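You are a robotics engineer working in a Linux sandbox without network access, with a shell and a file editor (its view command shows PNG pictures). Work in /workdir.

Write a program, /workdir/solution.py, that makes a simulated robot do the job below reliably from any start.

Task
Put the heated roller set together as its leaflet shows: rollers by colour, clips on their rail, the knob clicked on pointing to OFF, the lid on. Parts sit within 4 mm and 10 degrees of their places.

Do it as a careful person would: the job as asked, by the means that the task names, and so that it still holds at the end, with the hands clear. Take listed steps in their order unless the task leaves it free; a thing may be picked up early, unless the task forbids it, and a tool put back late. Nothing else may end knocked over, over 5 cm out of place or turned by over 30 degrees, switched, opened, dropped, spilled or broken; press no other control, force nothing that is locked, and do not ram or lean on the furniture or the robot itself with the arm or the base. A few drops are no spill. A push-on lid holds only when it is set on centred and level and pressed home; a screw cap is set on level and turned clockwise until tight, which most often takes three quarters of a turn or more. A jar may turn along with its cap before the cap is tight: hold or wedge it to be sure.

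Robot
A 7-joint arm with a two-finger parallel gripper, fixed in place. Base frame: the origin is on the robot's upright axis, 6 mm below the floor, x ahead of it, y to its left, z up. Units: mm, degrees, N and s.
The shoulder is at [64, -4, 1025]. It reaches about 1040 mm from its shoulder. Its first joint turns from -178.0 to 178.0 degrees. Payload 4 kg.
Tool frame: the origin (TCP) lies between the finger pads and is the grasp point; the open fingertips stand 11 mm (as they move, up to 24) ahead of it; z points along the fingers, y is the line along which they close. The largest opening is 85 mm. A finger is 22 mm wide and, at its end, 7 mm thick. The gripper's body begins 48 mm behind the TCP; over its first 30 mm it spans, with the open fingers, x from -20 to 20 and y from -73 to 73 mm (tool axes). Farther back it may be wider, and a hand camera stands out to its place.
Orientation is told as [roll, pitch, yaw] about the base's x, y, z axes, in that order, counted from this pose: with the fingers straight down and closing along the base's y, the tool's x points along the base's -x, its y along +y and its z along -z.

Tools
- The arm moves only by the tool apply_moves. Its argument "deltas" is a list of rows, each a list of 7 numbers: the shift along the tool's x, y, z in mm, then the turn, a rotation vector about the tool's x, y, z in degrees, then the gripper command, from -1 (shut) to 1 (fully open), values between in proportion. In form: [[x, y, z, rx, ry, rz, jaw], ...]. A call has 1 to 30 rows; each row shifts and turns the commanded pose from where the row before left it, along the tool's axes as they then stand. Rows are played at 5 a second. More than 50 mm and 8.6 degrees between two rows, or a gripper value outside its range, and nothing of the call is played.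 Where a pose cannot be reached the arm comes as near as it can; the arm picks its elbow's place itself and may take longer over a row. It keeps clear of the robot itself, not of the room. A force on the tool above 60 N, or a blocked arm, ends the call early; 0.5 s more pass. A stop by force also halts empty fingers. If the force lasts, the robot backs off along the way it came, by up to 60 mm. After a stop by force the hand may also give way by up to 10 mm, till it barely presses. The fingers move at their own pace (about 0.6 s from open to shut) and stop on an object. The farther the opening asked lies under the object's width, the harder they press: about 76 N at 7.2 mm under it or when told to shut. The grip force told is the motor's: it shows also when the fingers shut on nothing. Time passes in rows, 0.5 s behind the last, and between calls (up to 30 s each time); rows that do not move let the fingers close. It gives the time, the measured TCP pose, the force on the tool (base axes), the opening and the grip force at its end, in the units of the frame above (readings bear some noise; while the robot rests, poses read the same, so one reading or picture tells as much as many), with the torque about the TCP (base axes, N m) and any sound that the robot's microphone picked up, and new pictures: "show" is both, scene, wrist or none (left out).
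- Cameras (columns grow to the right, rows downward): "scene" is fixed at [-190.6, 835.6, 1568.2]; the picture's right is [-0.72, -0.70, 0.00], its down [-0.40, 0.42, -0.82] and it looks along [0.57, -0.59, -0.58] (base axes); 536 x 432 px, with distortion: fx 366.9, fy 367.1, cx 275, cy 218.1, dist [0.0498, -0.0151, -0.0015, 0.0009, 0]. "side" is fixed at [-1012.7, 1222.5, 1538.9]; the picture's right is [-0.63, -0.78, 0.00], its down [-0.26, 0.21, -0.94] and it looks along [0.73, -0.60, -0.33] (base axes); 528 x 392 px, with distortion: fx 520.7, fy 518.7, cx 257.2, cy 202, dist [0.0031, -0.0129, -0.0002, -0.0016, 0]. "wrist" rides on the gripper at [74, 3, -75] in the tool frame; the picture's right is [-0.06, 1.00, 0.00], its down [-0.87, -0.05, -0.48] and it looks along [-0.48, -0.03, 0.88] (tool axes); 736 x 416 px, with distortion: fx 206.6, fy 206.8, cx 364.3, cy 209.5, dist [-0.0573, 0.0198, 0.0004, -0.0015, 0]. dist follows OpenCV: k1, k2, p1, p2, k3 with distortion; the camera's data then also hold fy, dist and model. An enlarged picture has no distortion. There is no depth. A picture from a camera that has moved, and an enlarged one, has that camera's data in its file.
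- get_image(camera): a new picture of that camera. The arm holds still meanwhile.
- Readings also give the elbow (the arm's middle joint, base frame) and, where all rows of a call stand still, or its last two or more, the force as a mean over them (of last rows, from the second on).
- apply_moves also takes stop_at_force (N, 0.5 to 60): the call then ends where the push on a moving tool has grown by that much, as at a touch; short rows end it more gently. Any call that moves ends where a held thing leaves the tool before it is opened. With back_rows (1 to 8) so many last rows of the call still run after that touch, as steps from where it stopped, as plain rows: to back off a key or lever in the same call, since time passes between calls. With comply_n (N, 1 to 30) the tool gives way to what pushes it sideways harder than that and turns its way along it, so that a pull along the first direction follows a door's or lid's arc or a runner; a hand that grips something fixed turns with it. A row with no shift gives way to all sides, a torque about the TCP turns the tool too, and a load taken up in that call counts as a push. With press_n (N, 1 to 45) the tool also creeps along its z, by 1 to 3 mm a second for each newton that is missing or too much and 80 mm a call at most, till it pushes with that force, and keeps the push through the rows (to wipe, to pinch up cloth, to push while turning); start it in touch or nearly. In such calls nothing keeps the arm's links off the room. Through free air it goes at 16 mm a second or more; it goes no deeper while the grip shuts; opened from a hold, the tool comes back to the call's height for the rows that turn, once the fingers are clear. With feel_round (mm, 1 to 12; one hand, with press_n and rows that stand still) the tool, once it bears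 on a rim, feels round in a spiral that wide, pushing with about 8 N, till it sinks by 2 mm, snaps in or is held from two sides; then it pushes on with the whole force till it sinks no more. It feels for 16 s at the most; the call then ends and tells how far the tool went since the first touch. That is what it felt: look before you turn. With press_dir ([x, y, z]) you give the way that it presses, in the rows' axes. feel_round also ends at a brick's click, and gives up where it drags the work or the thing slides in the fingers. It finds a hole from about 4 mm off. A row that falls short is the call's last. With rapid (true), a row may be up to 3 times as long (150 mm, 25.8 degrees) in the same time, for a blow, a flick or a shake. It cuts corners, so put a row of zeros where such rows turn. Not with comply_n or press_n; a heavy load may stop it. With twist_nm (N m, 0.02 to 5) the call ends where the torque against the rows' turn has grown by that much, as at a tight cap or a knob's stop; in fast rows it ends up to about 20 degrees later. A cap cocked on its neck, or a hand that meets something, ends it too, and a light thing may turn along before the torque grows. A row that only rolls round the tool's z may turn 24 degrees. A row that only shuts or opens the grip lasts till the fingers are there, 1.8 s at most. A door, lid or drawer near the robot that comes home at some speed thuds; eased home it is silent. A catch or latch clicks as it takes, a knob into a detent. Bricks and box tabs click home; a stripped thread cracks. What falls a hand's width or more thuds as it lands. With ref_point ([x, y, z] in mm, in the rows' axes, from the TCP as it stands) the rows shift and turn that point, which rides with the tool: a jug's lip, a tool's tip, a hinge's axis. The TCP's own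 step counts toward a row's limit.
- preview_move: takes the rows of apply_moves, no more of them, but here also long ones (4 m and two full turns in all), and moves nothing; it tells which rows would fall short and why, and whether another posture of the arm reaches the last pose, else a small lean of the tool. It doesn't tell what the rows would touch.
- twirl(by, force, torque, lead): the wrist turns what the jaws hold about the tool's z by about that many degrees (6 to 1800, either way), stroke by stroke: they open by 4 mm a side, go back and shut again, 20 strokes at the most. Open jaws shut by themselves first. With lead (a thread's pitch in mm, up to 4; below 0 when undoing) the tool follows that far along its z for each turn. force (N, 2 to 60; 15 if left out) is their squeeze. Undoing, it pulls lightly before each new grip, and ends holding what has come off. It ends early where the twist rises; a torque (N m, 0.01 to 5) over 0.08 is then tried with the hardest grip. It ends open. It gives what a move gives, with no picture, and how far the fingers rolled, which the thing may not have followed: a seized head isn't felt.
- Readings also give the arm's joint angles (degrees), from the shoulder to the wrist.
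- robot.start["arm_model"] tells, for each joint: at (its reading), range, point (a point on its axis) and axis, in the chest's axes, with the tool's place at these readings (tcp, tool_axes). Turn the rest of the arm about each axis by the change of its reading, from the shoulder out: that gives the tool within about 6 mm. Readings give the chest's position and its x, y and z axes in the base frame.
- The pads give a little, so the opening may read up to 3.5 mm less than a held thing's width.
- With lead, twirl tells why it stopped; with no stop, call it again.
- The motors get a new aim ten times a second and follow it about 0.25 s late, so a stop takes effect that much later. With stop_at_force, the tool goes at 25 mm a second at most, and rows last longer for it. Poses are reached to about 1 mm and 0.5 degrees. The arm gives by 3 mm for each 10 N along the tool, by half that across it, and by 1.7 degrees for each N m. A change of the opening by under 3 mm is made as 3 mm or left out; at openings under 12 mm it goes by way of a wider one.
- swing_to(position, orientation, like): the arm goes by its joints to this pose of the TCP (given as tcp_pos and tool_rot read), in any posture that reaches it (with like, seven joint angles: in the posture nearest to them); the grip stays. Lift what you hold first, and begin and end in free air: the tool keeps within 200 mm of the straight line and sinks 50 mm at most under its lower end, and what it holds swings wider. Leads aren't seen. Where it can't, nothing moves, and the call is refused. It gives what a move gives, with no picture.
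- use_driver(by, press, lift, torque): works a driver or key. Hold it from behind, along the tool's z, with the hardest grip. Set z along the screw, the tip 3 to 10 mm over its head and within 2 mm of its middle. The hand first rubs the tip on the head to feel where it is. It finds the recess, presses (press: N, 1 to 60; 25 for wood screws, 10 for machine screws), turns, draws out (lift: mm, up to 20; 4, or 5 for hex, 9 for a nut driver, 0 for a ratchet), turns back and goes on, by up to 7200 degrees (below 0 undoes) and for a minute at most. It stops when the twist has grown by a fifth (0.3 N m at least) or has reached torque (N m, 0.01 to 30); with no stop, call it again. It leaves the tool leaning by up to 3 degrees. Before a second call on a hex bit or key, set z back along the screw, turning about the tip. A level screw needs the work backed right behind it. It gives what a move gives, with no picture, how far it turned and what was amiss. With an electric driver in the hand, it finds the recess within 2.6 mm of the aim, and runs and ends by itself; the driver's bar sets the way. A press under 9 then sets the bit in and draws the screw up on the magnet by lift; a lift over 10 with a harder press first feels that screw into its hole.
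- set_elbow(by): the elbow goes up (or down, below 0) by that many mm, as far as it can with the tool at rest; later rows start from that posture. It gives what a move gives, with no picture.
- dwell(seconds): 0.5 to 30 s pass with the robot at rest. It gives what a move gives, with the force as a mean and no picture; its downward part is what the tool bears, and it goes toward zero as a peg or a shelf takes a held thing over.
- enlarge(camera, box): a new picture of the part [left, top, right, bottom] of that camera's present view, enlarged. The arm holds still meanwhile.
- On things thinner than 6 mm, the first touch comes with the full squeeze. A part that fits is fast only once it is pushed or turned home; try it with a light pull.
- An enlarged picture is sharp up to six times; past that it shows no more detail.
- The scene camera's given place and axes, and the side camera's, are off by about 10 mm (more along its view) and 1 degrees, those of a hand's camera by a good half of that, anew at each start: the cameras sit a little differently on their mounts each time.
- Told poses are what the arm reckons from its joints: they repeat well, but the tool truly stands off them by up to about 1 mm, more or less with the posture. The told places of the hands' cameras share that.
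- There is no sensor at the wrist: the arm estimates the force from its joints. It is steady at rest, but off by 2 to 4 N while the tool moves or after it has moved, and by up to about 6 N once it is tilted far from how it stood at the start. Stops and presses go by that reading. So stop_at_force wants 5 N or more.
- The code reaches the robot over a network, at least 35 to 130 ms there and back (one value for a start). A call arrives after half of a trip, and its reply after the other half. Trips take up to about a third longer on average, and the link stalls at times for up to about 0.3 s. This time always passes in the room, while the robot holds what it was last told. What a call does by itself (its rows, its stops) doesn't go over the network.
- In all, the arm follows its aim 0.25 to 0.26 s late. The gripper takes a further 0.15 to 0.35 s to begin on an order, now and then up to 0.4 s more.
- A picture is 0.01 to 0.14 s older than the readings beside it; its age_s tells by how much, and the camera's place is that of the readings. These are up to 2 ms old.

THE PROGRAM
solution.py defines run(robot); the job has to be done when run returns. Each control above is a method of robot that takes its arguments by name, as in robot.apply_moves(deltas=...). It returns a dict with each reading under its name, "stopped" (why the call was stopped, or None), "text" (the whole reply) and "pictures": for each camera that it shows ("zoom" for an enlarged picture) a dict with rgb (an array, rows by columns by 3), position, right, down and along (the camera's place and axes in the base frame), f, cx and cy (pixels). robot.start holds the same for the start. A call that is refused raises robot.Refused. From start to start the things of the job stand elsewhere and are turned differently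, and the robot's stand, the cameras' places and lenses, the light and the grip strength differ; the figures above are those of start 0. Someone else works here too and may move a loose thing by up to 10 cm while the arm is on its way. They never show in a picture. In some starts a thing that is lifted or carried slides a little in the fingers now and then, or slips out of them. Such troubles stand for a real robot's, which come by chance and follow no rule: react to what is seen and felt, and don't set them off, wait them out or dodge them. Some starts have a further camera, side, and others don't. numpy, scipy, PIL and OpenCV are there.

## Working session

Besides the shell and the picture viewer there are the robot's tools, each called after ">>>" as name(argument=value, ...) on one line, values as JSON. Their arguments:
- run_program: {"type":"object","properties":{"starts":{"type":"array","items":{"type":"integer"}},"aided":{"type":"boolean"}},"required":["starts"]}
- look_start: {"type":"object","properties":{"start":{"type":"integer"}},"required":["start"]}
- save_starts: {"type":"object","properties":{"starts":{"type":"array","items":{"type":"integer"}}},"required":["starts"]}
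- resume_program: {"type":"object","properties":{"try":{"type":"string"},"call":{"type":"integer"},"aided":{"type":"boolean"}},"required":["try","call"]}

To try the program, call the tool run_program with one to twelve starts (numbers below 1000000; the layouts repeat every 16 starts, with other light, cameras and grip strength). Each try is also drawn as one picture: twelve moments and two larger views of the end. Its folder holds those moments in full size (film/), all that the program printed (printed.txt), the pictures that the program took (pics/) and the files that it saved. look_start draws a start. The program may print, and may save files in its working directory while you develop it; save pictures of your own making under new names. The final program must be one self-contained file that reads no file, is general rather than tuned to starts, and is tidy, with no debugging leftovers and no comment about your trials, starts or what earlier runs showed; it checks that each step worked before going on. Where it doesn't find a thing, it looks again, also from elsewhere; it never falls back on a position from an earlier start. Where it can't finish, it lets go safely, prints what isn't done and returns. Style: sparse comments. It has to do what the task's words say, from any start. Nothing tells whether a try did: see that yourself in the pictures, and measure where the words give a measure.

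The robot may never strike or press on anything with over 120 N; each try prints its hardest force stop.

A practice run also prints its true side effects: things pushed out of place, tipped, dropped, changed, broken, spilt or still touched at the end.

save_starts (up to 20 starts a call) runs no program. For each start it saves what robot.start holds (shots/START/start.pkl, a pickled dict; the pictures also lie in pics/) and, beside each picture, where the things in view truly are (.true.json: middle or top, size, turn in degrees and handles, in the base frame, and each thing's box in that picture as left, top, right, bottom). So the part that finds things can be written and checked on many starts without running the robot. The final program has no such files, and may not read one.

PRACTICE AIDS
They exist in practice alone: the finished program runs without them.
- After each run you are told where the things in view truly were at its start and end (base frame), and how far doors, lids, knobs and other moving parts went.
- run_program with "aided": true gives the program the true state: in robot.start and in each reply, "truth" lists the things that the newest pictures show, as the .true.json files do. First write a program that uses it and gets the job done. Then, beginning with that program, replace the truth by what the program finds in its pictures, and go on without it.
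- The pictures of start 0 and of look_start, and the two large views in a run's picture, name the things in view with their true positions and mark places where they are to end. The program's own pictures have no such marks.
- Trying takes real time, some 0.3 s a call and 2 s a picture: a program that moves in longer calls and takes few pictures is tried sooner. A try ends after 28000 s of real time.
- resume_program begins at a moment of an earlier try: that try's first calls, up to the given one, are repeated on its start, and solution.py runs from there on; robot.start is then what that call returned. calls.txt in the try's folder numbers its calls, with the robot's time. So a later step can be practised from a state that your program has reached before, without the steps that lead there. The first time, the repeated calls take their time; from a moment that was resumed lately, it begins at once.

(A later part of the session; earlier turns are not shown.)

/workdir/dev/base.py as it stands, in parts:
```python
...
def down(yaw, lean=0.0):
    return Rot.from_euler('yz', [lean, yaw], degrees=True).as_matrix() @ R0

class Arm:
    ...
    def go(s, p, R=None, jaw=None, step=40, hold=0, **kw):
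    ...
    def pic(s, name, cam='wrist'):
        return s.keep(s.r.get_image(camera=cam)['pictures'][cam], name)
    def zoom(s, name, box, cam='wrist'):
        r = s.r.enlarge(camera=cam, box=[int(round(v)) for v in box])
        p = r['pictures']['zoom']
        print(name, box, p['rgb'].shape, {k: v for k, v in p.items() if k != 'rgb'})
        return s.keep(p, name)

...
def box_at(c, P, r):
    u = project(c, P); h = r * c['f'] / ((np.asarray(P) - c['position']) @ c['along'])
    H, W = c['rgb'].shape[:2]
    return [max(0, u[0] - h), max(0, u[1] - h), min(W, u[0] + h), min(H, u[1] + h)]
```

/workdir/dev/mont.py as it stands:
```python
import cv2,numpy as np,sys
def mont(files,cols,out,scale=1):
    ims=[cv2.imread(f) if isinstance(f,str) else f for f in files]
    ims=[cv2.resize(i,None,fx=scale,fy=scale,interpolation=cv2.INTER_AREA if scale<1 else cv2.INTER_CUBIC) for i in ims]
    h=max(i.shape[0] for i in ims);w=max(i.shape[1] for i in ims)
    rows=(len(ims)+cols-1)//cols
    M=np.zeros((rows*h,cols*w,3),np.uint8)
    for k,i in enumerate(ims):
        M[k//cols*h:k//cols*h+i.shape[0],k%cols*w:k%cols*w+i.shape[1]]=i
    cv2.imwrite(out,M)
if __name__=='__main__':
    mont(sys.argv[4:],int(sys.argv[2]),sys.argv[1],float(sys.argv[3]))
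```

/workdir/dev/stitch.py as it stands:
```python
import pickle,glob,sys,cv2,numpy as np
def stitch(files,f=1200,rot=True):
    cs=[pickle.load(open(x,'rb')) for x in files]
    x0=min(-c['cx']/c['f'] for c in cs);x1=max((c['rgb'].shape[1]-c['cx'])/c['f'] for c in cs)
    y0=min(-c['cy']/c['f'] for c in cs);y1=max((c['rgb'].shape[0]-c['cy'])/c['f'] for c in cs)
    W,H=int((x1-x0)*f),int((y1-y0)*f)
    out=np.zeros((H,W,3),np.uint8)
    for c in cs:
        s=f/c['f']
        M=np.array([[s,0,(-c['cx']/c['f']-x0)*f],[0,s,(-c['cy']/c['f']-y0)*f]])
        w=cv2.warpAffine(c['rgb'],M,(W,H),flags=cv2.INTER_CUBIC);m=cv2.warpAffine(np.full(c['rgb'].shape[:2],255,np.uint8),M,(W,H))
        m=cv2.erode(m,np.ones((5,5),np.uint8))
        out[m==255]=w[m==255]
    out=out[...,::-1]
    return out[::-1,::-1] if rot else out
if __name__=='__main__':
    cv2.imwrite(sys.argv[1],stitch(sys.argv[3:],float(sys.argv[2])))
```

View /workdir/pics/a.png

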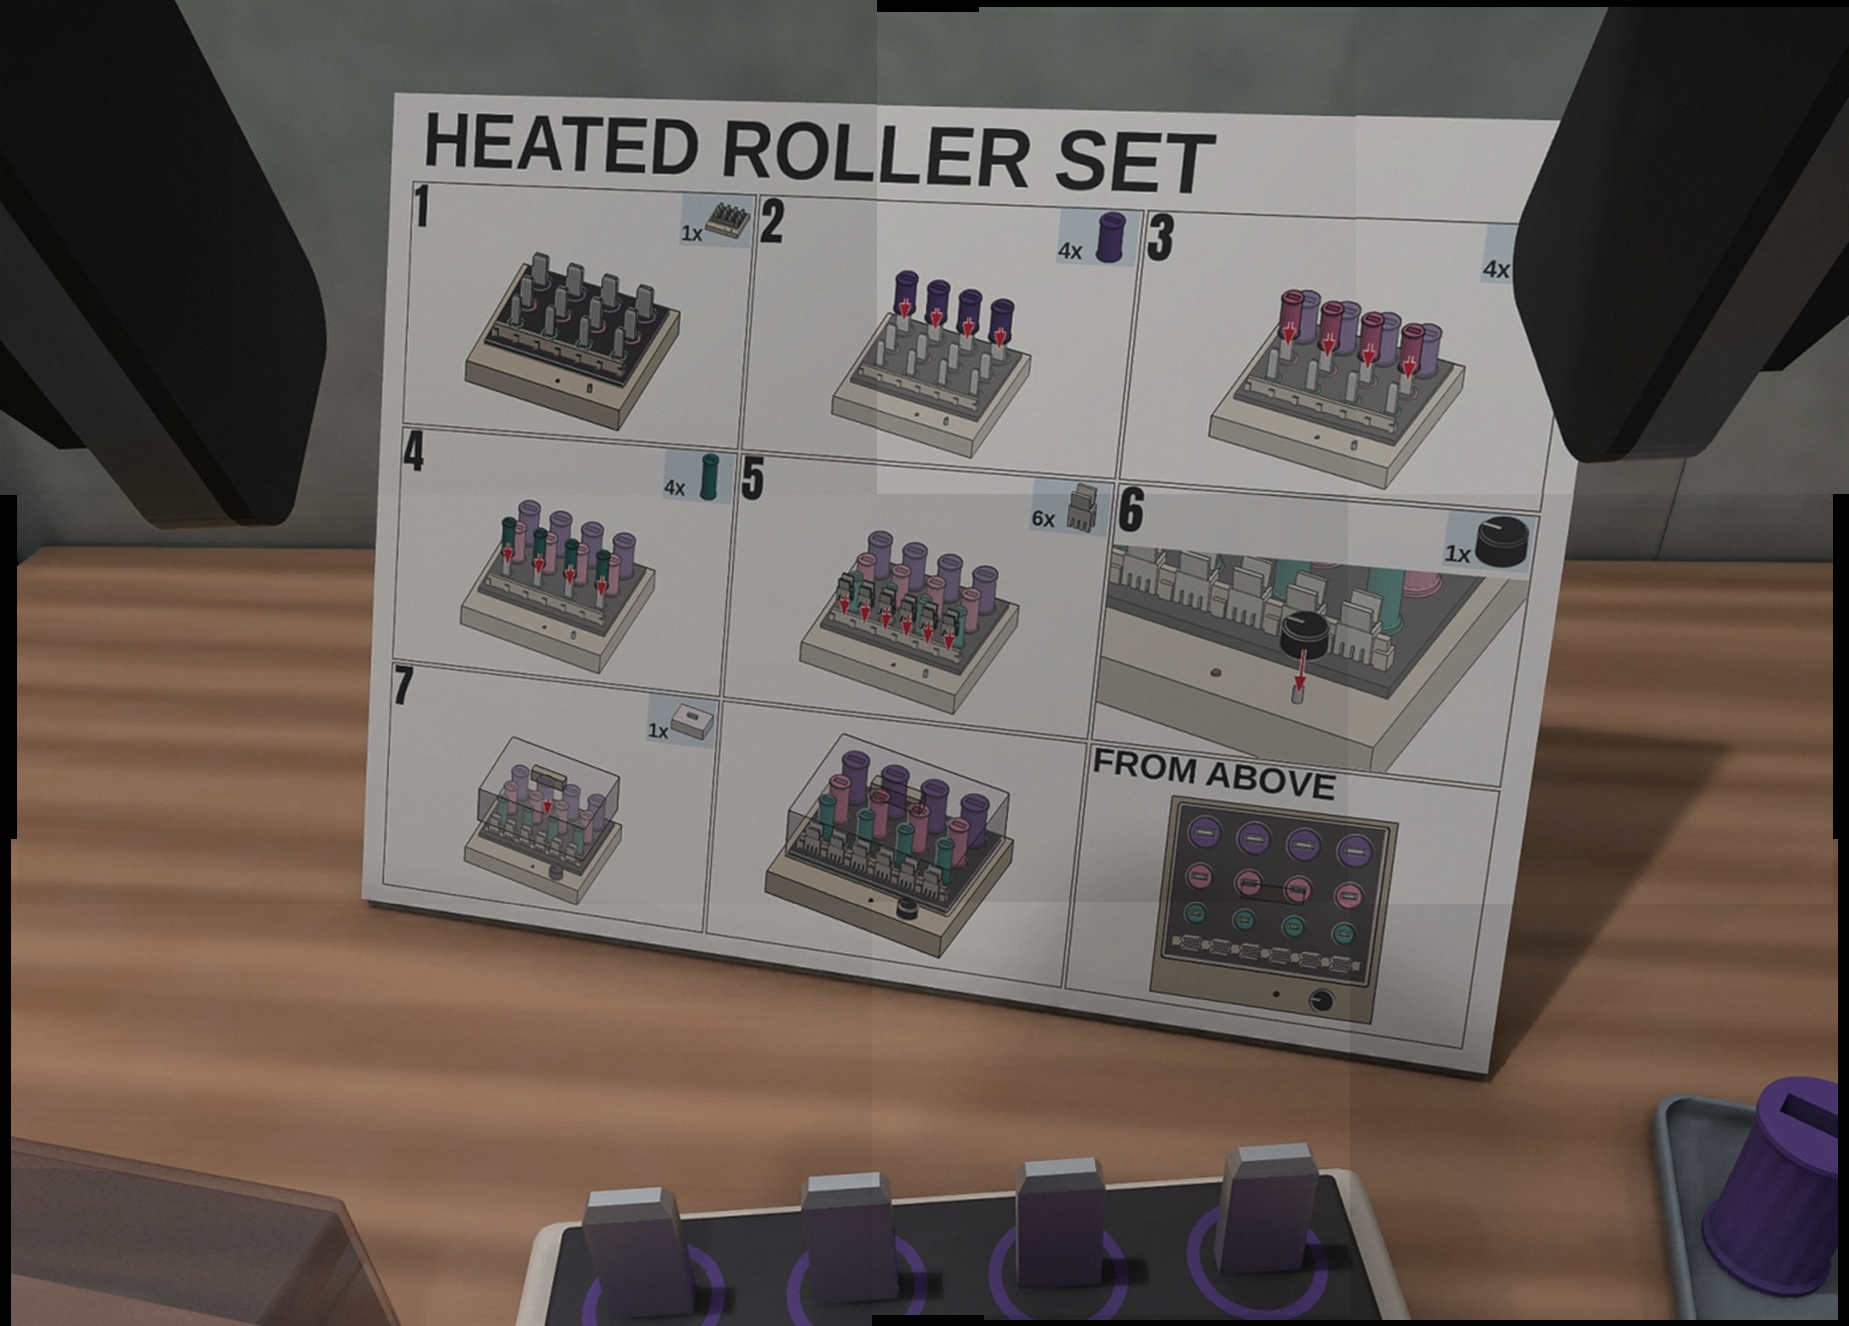

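```bash
cd /workdir; cat dev/base.py > solution.py; cat >> solution.py <<'E'

def tiles(a, name, x0, y0, nx, ny, w=184, h=104):
    for i in range(nx):
        for j in range(ny):
            x = x0 + i * (w - 6); y = y0 + j * (h - 6)
            a.zoom(f'{name}_{i}{j}', [x, y, x + w, y + h])

def view(a, P, yaw, lean, dist):
    R = down(yaw, lean)
    cam = np.array([74., 3, -75]); al = np.array([-0.48, 0, 0.877])
    a.go(P - R @ (cam + dist * al), R, hold=2, show='none')

def run(robot):
    a = Arm(robot)
    H = np.array([483., 476, 680]); yaw = -52
    ex = np.array([np.cos(np.radians(yaw)), np.sin(np.radians(yaw)), 0]); ey = np.array([-ex[1], ex[0], 0]); ez = np.array([0, 0, 1.])
    a.last = robot.swing_to(position=[420, 300, 1020], orientation=[0, 0, -142], like=[40, 20, 0, 90, 0, 70, 0])
    print(a.last['text'])
    view(a, H, yaw - 90, 28.7, 270)
    a.pic('heater')
    tiles(a, 'heaterT', 273, 110, 1, 2)
    view(a, H - 60 * ey, yaw - 90, 28.7, 190)
    a.pic('heater2')
    tiles(a, 'heaterC', 180, 110, 2, 2)
    view(a, H - 50 * ey, yaw + 60, -20, 220)
    a.pic('heater3')
    tiles(a, 'heaterF', 180, 110, 2, 2)
    view(a, H - 50 * ey, yaw, -20, 240)
    a.pic('heater4')
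    tiles(a, 'heaterS', 273, 110, 1, 2)
    T = np.array([620., 240, 660])
    view(a, T, yaw - 90, 28.7, 290)
    a.pic('tray')
    tiles(a, 'trayT', 180, 70, 2, 3)
    C = np.array([525., 235, 660])
    view(a, C, yaw - 90, 28.7, 200)
    tiles(a, 'clipT', 273, 110, 1, 2)
    view(a, C, -71, -20, 200)
    tiles(a, 'clipS', 273, 110, 1, 2)
    view(a, C, 0, -20, 200)
    tiles(a, 'clipF', 180, 160, 2, 1)
    view(a, C, yaw - 90, 0, 300)
    L = H - 260 * ex
    view(a, L, yaw - 90, 28.7, 300)
    r = robot.get_image(camera='wrist'); print([t for t in r.get('truth') if 'hair' not in t['name']])
    c = a.pic('lid')
    a.zoom('lid0', box_at(c, L, 150))
    r = robot.enlarge(camera='wrist', box=[340,190,400,230]); print(r.get('truth'))
    view(a, L, yaw - 40, -15, 260)
    c = a.pic('lid2')
    a.zoom('lid1', box_at(c, L, 130))
E
```

```text
(no output)
```

>>> run_program(starts=[0], aided=true)

```text
start 0: the program ran to its end; ended at 47 s after 47 calls; force stops 0; side effects: none; picture: runs/003_start0/film.png
truly, at the start (base frame, mm): roller heater middle [483.0, 476.0, 680.0], turned -52.0 degrees; large hair roller middle [709.0, 293.0, 669.0], turned 31.0 degrees; large hair roller middle [633.0, 154.0, 669.0], turned 155.0 degrees; large hair roller middle [676.0, 236.0, 669.0], turned -96.0 degrees; large hair roller middle [683.0, 357.0, 669.0], turned 84.0 degrees; medium hair roller middle [598.0, 314.0, 669.0], turned -140.0 degrees; medium hair roller middle [758.0, 208.0, 669.0], turned 158.0 degrees; medium hair roller middle [647.0, 293.0, 669.0], turned 99.0 degrees; medium hair roller middle [630.0, 233.0, 669.0], turned 95.0 degrees; small hair roller middle [715.0, 238.0, 669.0], turned -98.0 degrees; small hair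 roller middle [591.0, 260.0, 669.0], turned 117.0 degrees; small hair roller middle [630.0, 327.0, 669.0], turned -18.0 degrees; small hair roller middle [672.0, 193.0, 669.0], turned -106.0 degrees; roller clip middle [488.0, 276.0, 661.0], turned 114.0 degrees; roller clip middle [517.0, 244.0, 662.0], turned 109.0 degrees; roller clip middle [515.0, 205.0, 661.0], turned 105.0 degrees
truly, at the end (base frame, mm): roller heater middle [483.0, 476.0, 680.0], turned -52.0 degrees; large hair roller middle [709.0, 293.0, 669.0], turned 31.0 degrees; large hair roller middle [633.0, 154.0, 669.0], turned 155.0 degrees; large hair roller middle [676.0, 236.0, 669.0], turned -96.0 degrees; large hair roller middle [683.0, 357.0, 669.0], turned 84.0 degrees; medium hair roller middle [598.0, 314.0, 669.0], turned -140.0 degrees; medium hair roller middle [758.0, 208.0, 669.0], turned 158.0 degrees; medium hair roller middle [647.0, 293.0, 669.0], turned 99.0 degrees; medium hair roller middle [630.0, 233.0, 669.0], turned 95.0 degrees; small hair roller middle [715.0, 238.0, 669.0], turned -98.0 degrees; small hair roller middle [591.0, 260.0, 669.0], turned 117.0 degrees; small hair roller middle [630.0, 327.0, 669.0], turned -18.0 degrees; small hair roller middle [672.0, 193.0, 669.0], turned -106.0 degrees; roller clip middle [488.0, 276.0, 661.0], turned 114.0 degrees; roller clip middle [517.0, 244.0, 662.0], turned 109.0 degrees; roller clip middle [515.0, 205.0, 661.0], turned 105.0 degrees
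ame': 'large hair roller', 'centre': [683.0, 357.0, 669.0], 'size': [31.0, 31.0, 51.0], 'yaw': 84.0, 'tilt': 0, 'foot_top_z': [644.0, 695.0]}, {'name': 'medium hair roller', 'centre': [598.0, 314.0, 669.0], 'size': [25.0, 25.0, 51.0], 'yaw': -140.0, 'tilt': 0, 'foot_top_z': [644.0, 695.0]}, {'name': 'medium hair roller', 'centre': [758.0, 208.0, 669.0], 'size': [25.0, 25.0, 51.0], 'yaw': 158.0, 'tilt': 0, 'foot_top_z': [644.0, 695.0]}, {'name': 'medium hair roller', 'centre': [647.0, 293.0, 669.0], 'size': [25.0, 25.0, 51.0], 'yaw': 99.0, 'tilt': 0, 'foot_top_z': [644.0, 695.0]}, {'name': 'medium hair roller', 'centre': [630.0, 233.0, 669.0], 'size': [25.0, 25.0, 51.0], 'yaw': 95.0, 'tilt': 0, 'foot_top_z': [644.0, 695.0]}, {'name': 'small hair roller', 'centre': [715.0, 238.0, 669.0], 'size': [20.0, 20.0, 51.0], 'yaw': -98.0, 'tilt': 0, 'foot_top_z': [644.0, 695.0]}, {'name': 'small hair roller', 'centre': [591.0, 260.0, 669.0], 'size': [20.0, 20.0, 51.0], 'yaw': 117.0, 'tilt': 0, 'foot_top_z': [644.0, 695.0]}, {'name': 'small hair roller', 'centre': [630.0, 327.0, 669.0], 'size': [20.0, 20.0, 51.0], 'yaw': -18.0, 'tilt': 0, 'foot_top_z': [644.0, 695.0]}, {'name': 'small hair roller', 'centre': [672.0, 193.0, 669.0], 'size': [20.0, 20.0, 51.0], 'yaw': -106.0, 'tilt': 0, 'foot_top_z': [644.0, 695.0]}, {'name': 'roller clip', 'centre': [488.0, 276.0, 661.0], 'size': [19.0, 15.0, 34.0], 'yaw': 114.0, 'tilt': 0, 'foot_top_z': [644.0, 678.0]}, {'name': 'roller clip', 'centre': [517.0, 244.0, 662.0], 'size': [19.0, 15.0, 34.0], 'yaw': 109.0, 'tilt': 0, 'foot_top_z': [645.0, 679.0]}, {'name': 'roller clip', 'centre': [515.0, 205.0, 661.0], 'size': [19.0, 15.0, 34.0], 'yaw': 105.0, 'tilt': 0, 'foot_top_z': [644.0, 678.0]}]
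go [323.  769.6 814.7] -> [310.6, 716.0, 845.8] [4.9, 7.2, -116.3] F [0.0, -1.7, 0.0] T [0.18, 0.1, 0.07] w 85.2 0.1 q [73.2, 79.2, 13.9, 1.5, -7.8, 93.0, -8.9] t 46.5 None ['out of reach, approached as far as the arm can: row 5 (row 5: joint 4 at its end (1 is at the shoulder); short by 9.0 mm and 4.0 degrees)', "joints allow a turn about the tool's z of: [160.0, -180.0]"]
lid1 [np.float64(276.93772994624976), np.float64(101.28546789911461), np.float64(478.7530461660949), np.float64(303.1007841189597)] (416, 736, 3) {'position': array([335.5, 775.9, 929.4]), 'right': array([ 0.8608, -0.5028,  0.0781]), 'down': array([-0.4942, -0.7897,  0.3636]), 'along': array([-0.1211, -0.3515, -0.9283]), 'f': 413.7, 'cx': 338.5, 'cy': 223.8, 'age_s': 0.024}
```

```bash
cd /workdir; R=runs/003_start0; grep -v "416, 736" $R/printed.txt | cut -c1-330; for n in heaterT heaterC heaterF heaterS trayT clipT clipS clipF; do python3 dev/stitch.py pics/$n.png 1000 $R/${n}_*.pkl; done
```

```text
clock: 8.0
tcp_pos: [420.2, 300.6, 1020.2]
tool_rot: [0.2, -0.2, -142.2]
wrist_force: [-0.4, -3.0, -0.4]
torque: [0.25, -0.13, -0.05]
grip_width: 85.2
grip_force: 0.1
joint angles: [40.9, 23.3, 1.7, 81.7, -0.5, 75.2, -1.4]
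elbow: [189.9, 105.2, 1410.8]
chest position: [0.1, 0.0, 1024.8]
chest axes: [[1.0, 0.0, 0.0], [0.0, 1.0, 0.0], [0.0, 0.0, 1.0]]
go [458.4 460.6 848.6] -> [457.5, 460.7, 848.6] [-0.3, 28.7, -142.1] F [1.2, -0.8, -0.2] T [-0.08, 0.14, -0.06] w 85.2 0.0 q [58.3, 37.7, 8.8, 101.6, 6.3, 13.2, -20.5] t 10.2 None ['mean force: [1.6, -0.66, -0.44]', "joints allow a turn about the tool's z of: [220.0, -250.0]"]
go [411.1 423.6 768.6] -> [411.2, 423.8, 768.6] [0.3, 28.9, -141.8] F [-0.2, -0.9, -1.5] T [0.18, -0.16, -0.11] w 85.2 0.1 q [64.6, 43.7, 13.9, 115.1, 4.5, -5.5, -23.2] t 12.3 None ['mean force: [-0.14, -0.57, -1.58]', "joints allow a turn about the tool's z of: [250.0, -290.0]"]
go [374.7 432.5 780. ] -> [375.2, 432.1, 780.5] [0.1, -20.0, 8.0] F [-0.2, 0.0, -1.8] T [-0.13, -0.09, 0.2] w 85.2 0.1 q [48.5, 46.1, -22.6, 101.5, 59.7, 38.1, 75.4] t 18.1 None ['mean force: [-0.34, -0.24, -1.65]', "joints allow a turn about the tool's z of: [360.0, -110.0]"]
go [388.9 510.4 793.2] -> [388.7, 510.5, 793.3] [0.1, -19.8, -52.1] F [-0.6, -2.0, 0.9] T [0.31, 0.03, 0.03] w 85.2 0.0 q [59.5, 62.6, -16.5, 55.2, 32.5, 76.7, 47.9] t 21.6 None ['mean force: [-1.0, -2.08, 1.3]', "joints allow a turn about the tool's z of: [260.0, -140.0]"]
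go [595.4 224.6 848.6] -> [595.8, 224.9, 849.3] [-0.1, 28.6, -142.0] F [-0.3, -2.7, -1.4] T [0.37, 0.04, 0.09] w 85.2 0.0 q [4.9, 37.3, -18.4, 105.5, 5.3, 11.7, 16.0] t 25.7 None ['mean force: [-0.07, -1.55, -1.03]', "joints allow a turn about the tool's z of: [260.0, -220.0]"]
go [500.4 219.6 758.6] -> [500.3, 219.3, 758.7] [-0.1, 28.6, -141.9] F [0.4, -0.8, -0.4] T [0.08, 0.01, -0.04] w 85.2 0.1 q [12.8, 42.9, -11.6, 125.5, 4.1, -15.1, 14.5] t 28.6 None ['mean force: [0.46, -1.57, -0.61]', "joints allow a turn about the tool's z of: [310.0, -270.0]"]
go [504.3 286.  746.8] -> [504.7, 286.5, 746.5] [0.3, -20.2, -71.1] F [-0.3, -1.4, 1.5] T [0.26, 0.03, -0.08] w 85.2 0.3 q [40.0, 55.6, -6.2, 80.8, 28.7, 56.0, 46.3] t 32.1 None ['mean force: [-0.39, -1.46, 1.71]', "joints allow a turn about the tool's z of: [280.0, -150.0]"]
go [470.  232.  746.8] -> [469.8, 232.1, 746.9] [0.1, -19.7, -0.3] F [0.1, -0.6, -0.4] T [-0.03, 0.11, -0.08] w 85.2 0.1 q [37.6, 42.3, 0.8, 119.0, 76.2, 11.5, 68.3] t 35.3 None ['mean force: [-0.07, -0.41, -0.42]', "joints allow a turn about the tool's z of: [360.0, -110.0]"]
go [578.3 280.5 848.1] -> [577.7, 281.0, 848.0] [0.2, 0.0, -141.7] F [-0.1, -2.3, 0.5] T [0.07, 0.18, 0.01] w 85.2 0.0 q [26.9, 48.1, -3.1, 70.3, 2.8, 61.7, 7.9] t 40.2 None ['mean force: [-0.34, -2.25, 0.47]', "joints allow a turn about the tool's z of: [220.0, -200.0]"]
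go [298.3 665.4 878.6] -> [299.5, 666.4, 879.1] [0.0, 28.8, -142.5] F [-0.5, -2.9, -1.6] T [0.31, -0.08, 0.02] w 85.2 0.1 q [85.7, 48.6, 15.2, 71.5, 10.9, 38.8, -47.4] t 43.6 None ['mean force: [-0.36, -1.87, -1.88]', "joints allow a turn about the tool's z of: [170.0, -250.0]"]
[{'name': 'roller heater', 'centre': [483.0, 476.0, 680.0], 'size': [216.0, 201.0, 80.0], 'yaw': -52.0, 'tilt': 0, 'foot_top_z': [640.0, 720.0]}, {'name': 'roller clip', 'centre': [488.0, 276.0, 661.0], 'size': [19.0, 15.0, 34.0], 'yaw': 114.0, 'tilt': 0, 'foot_top_z': [644.0, 678.0]}, {'name': 'roller clip', 'centre': [517.0, 2
[{'name': 'roller heater', 'centre': [483.0, 476.0, 680.0], 'size': [216.0, 201.0, 80.0], 'yaw': -52.0, 'tilt': 0, 'foot_top_z': [640.0, 720.0]}, {'name': 'large hair roller', 'centre': [709.0, 293.0, 669.0], 'size': [31.0, 31.0, 51.0], 'yaw': 31.0, 'tilt': 0, 'foot_top_z': [644.0, 695.0]}, {'name': 'large hair roller', 'centre'
go [323.  769.6 814.7] -> [310.6, 716.0, 845.8] [4.9, 7.2, -116.3] F [0.0, -1.7, 0.0] T [0.18, 0.1, 0.07] w 85.2 0.1 q [73.2, 79.2, 13.9, 1.5, -7.8, 93.0, -8.9] t 46.5 None ['out of reach, approached as far as the arm can: row 5 (row 5: joint 4 at its end (1 is at the shoulder); short by 9.0 mm and 4.0 degrees)', "joints allow a
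```

View /workdir/pics/heaterC.png

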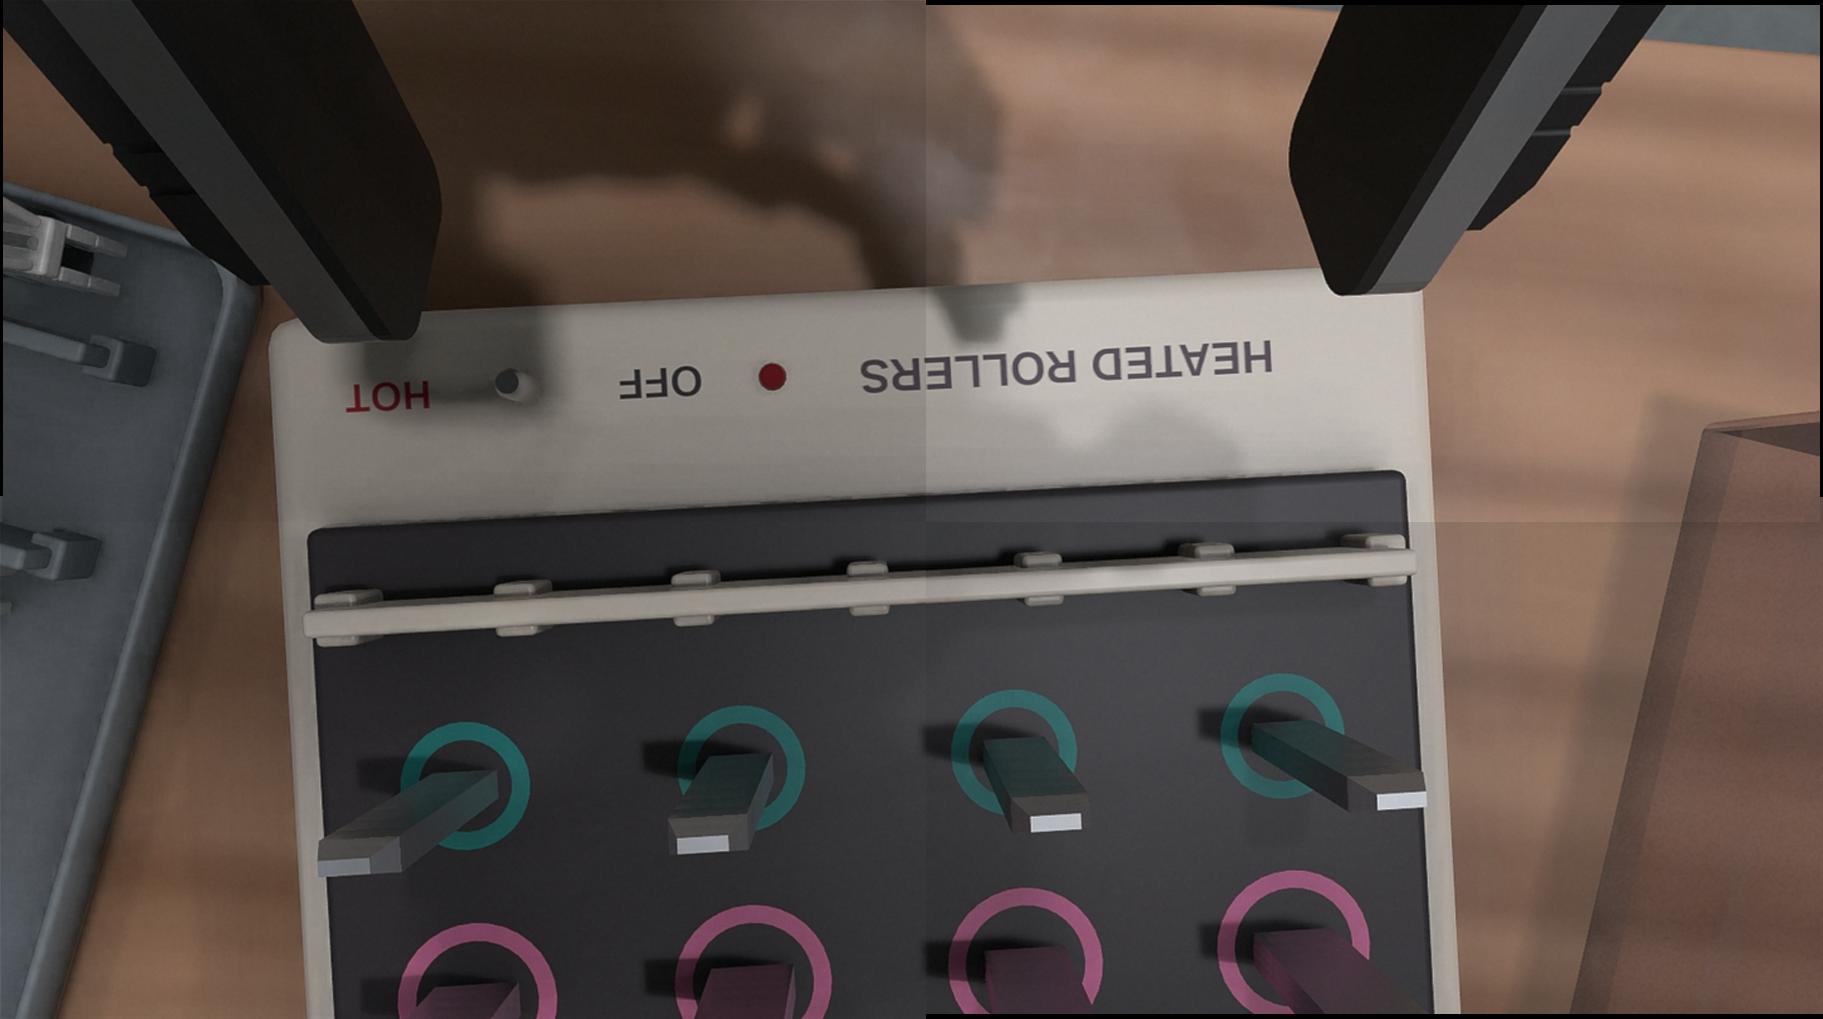

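View /workdir/pics/heaterF.png

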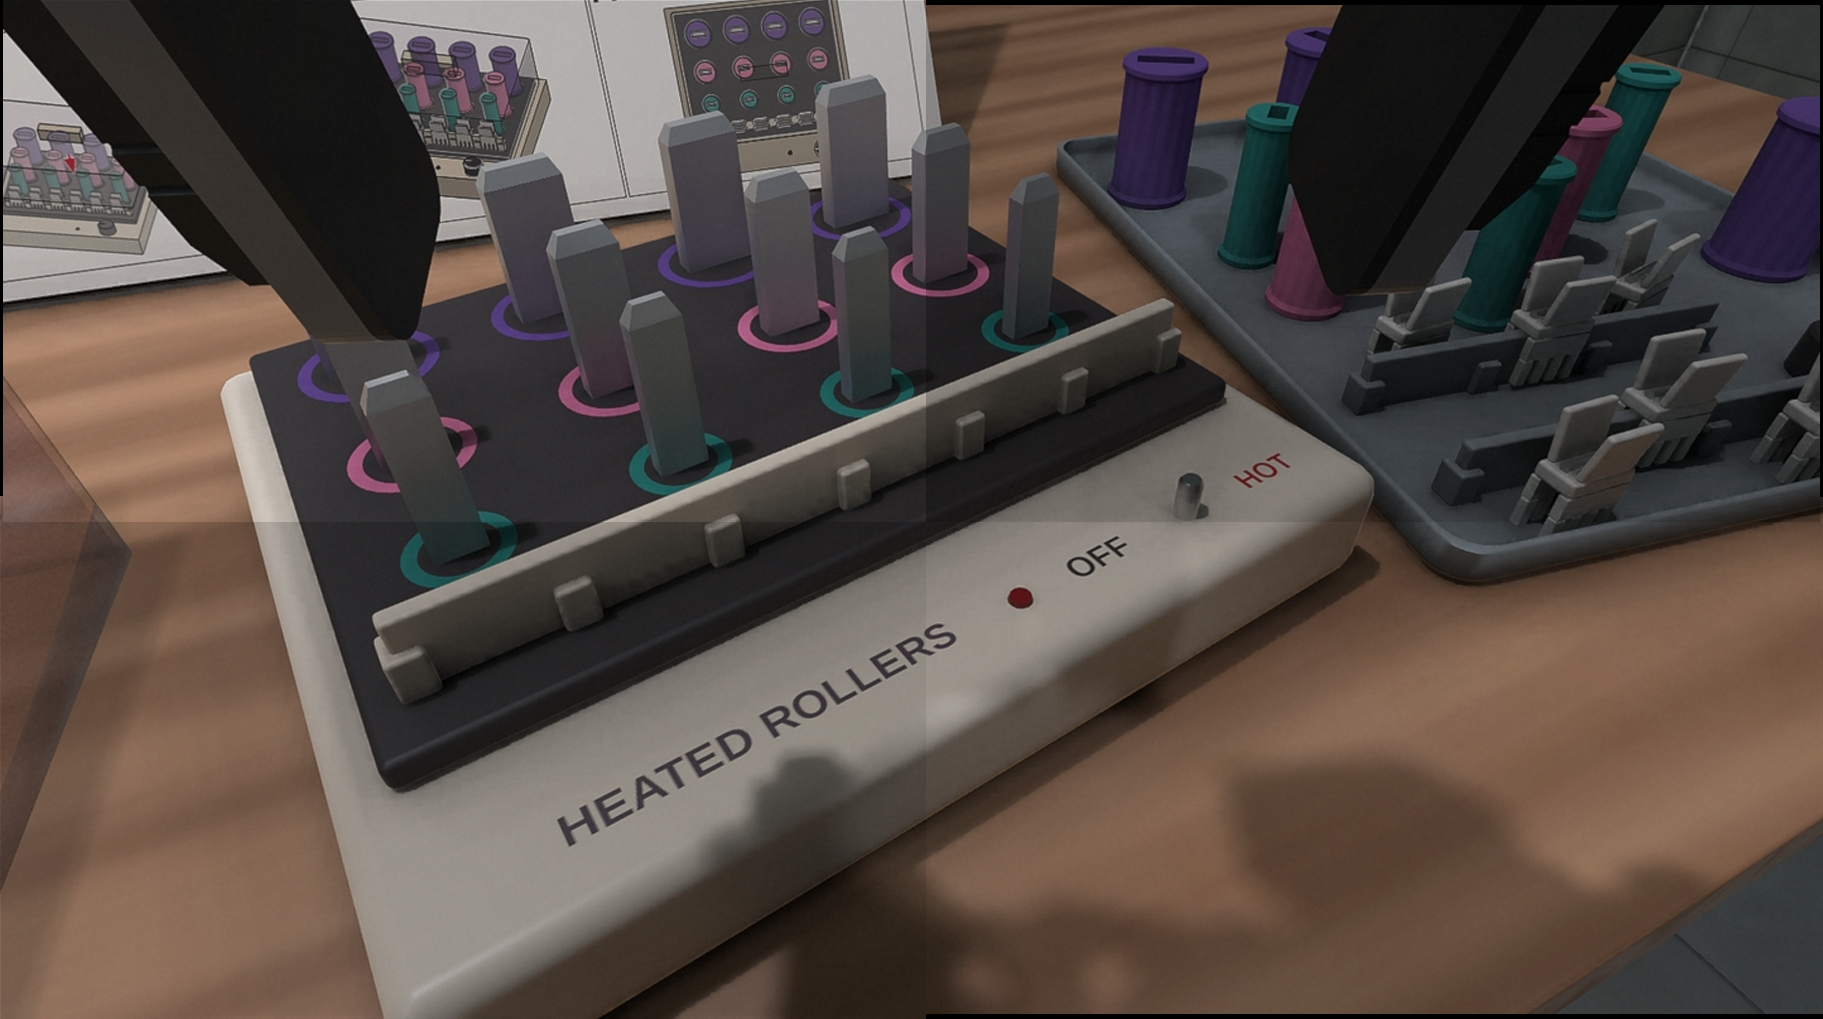

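View /workdir/pics/trayT.png

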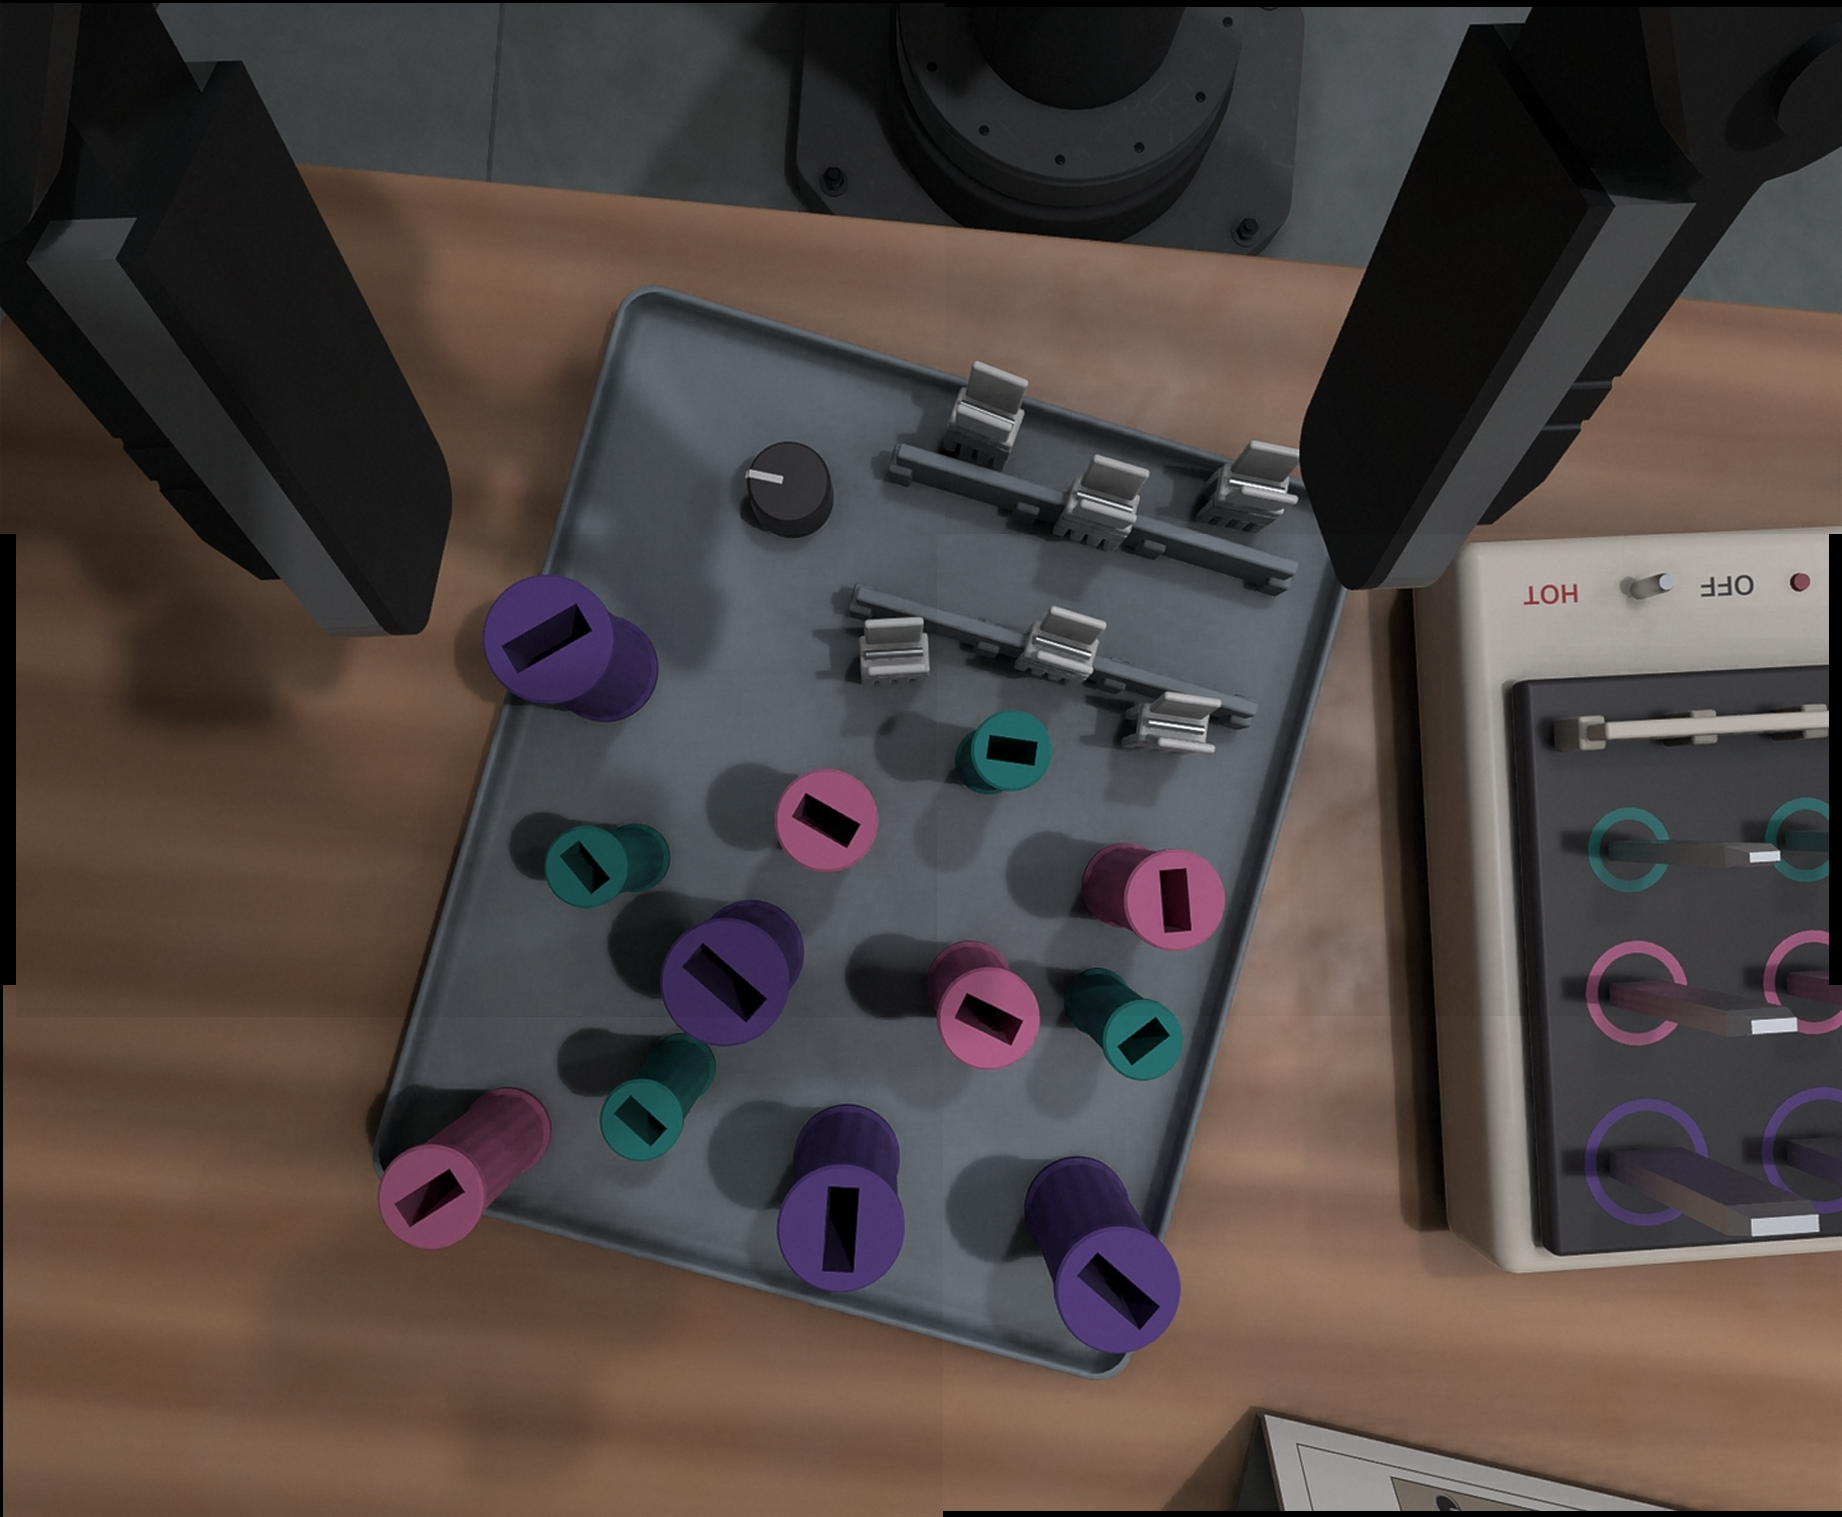

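```bash
cd /workdir; R=runs/003_start0; python3 dev/mont.py pics/a.png 2 1 pics/clipS.png pics/clipT.png; ls $R/pics | tail -12; python3 dev/mont.py pics/b.png 2 1 $(ls $R/pics/*.png | tail -6)
```

```text
047_wrist.json
047_wrist.png
048_wrist.json
048_wrist.png
049_zoom.json
049_zoom.png
050_zoom.json
050_zoom.png
053_wrist.json
053_wrist.png
054_zoom.json
054_zoom.png
```

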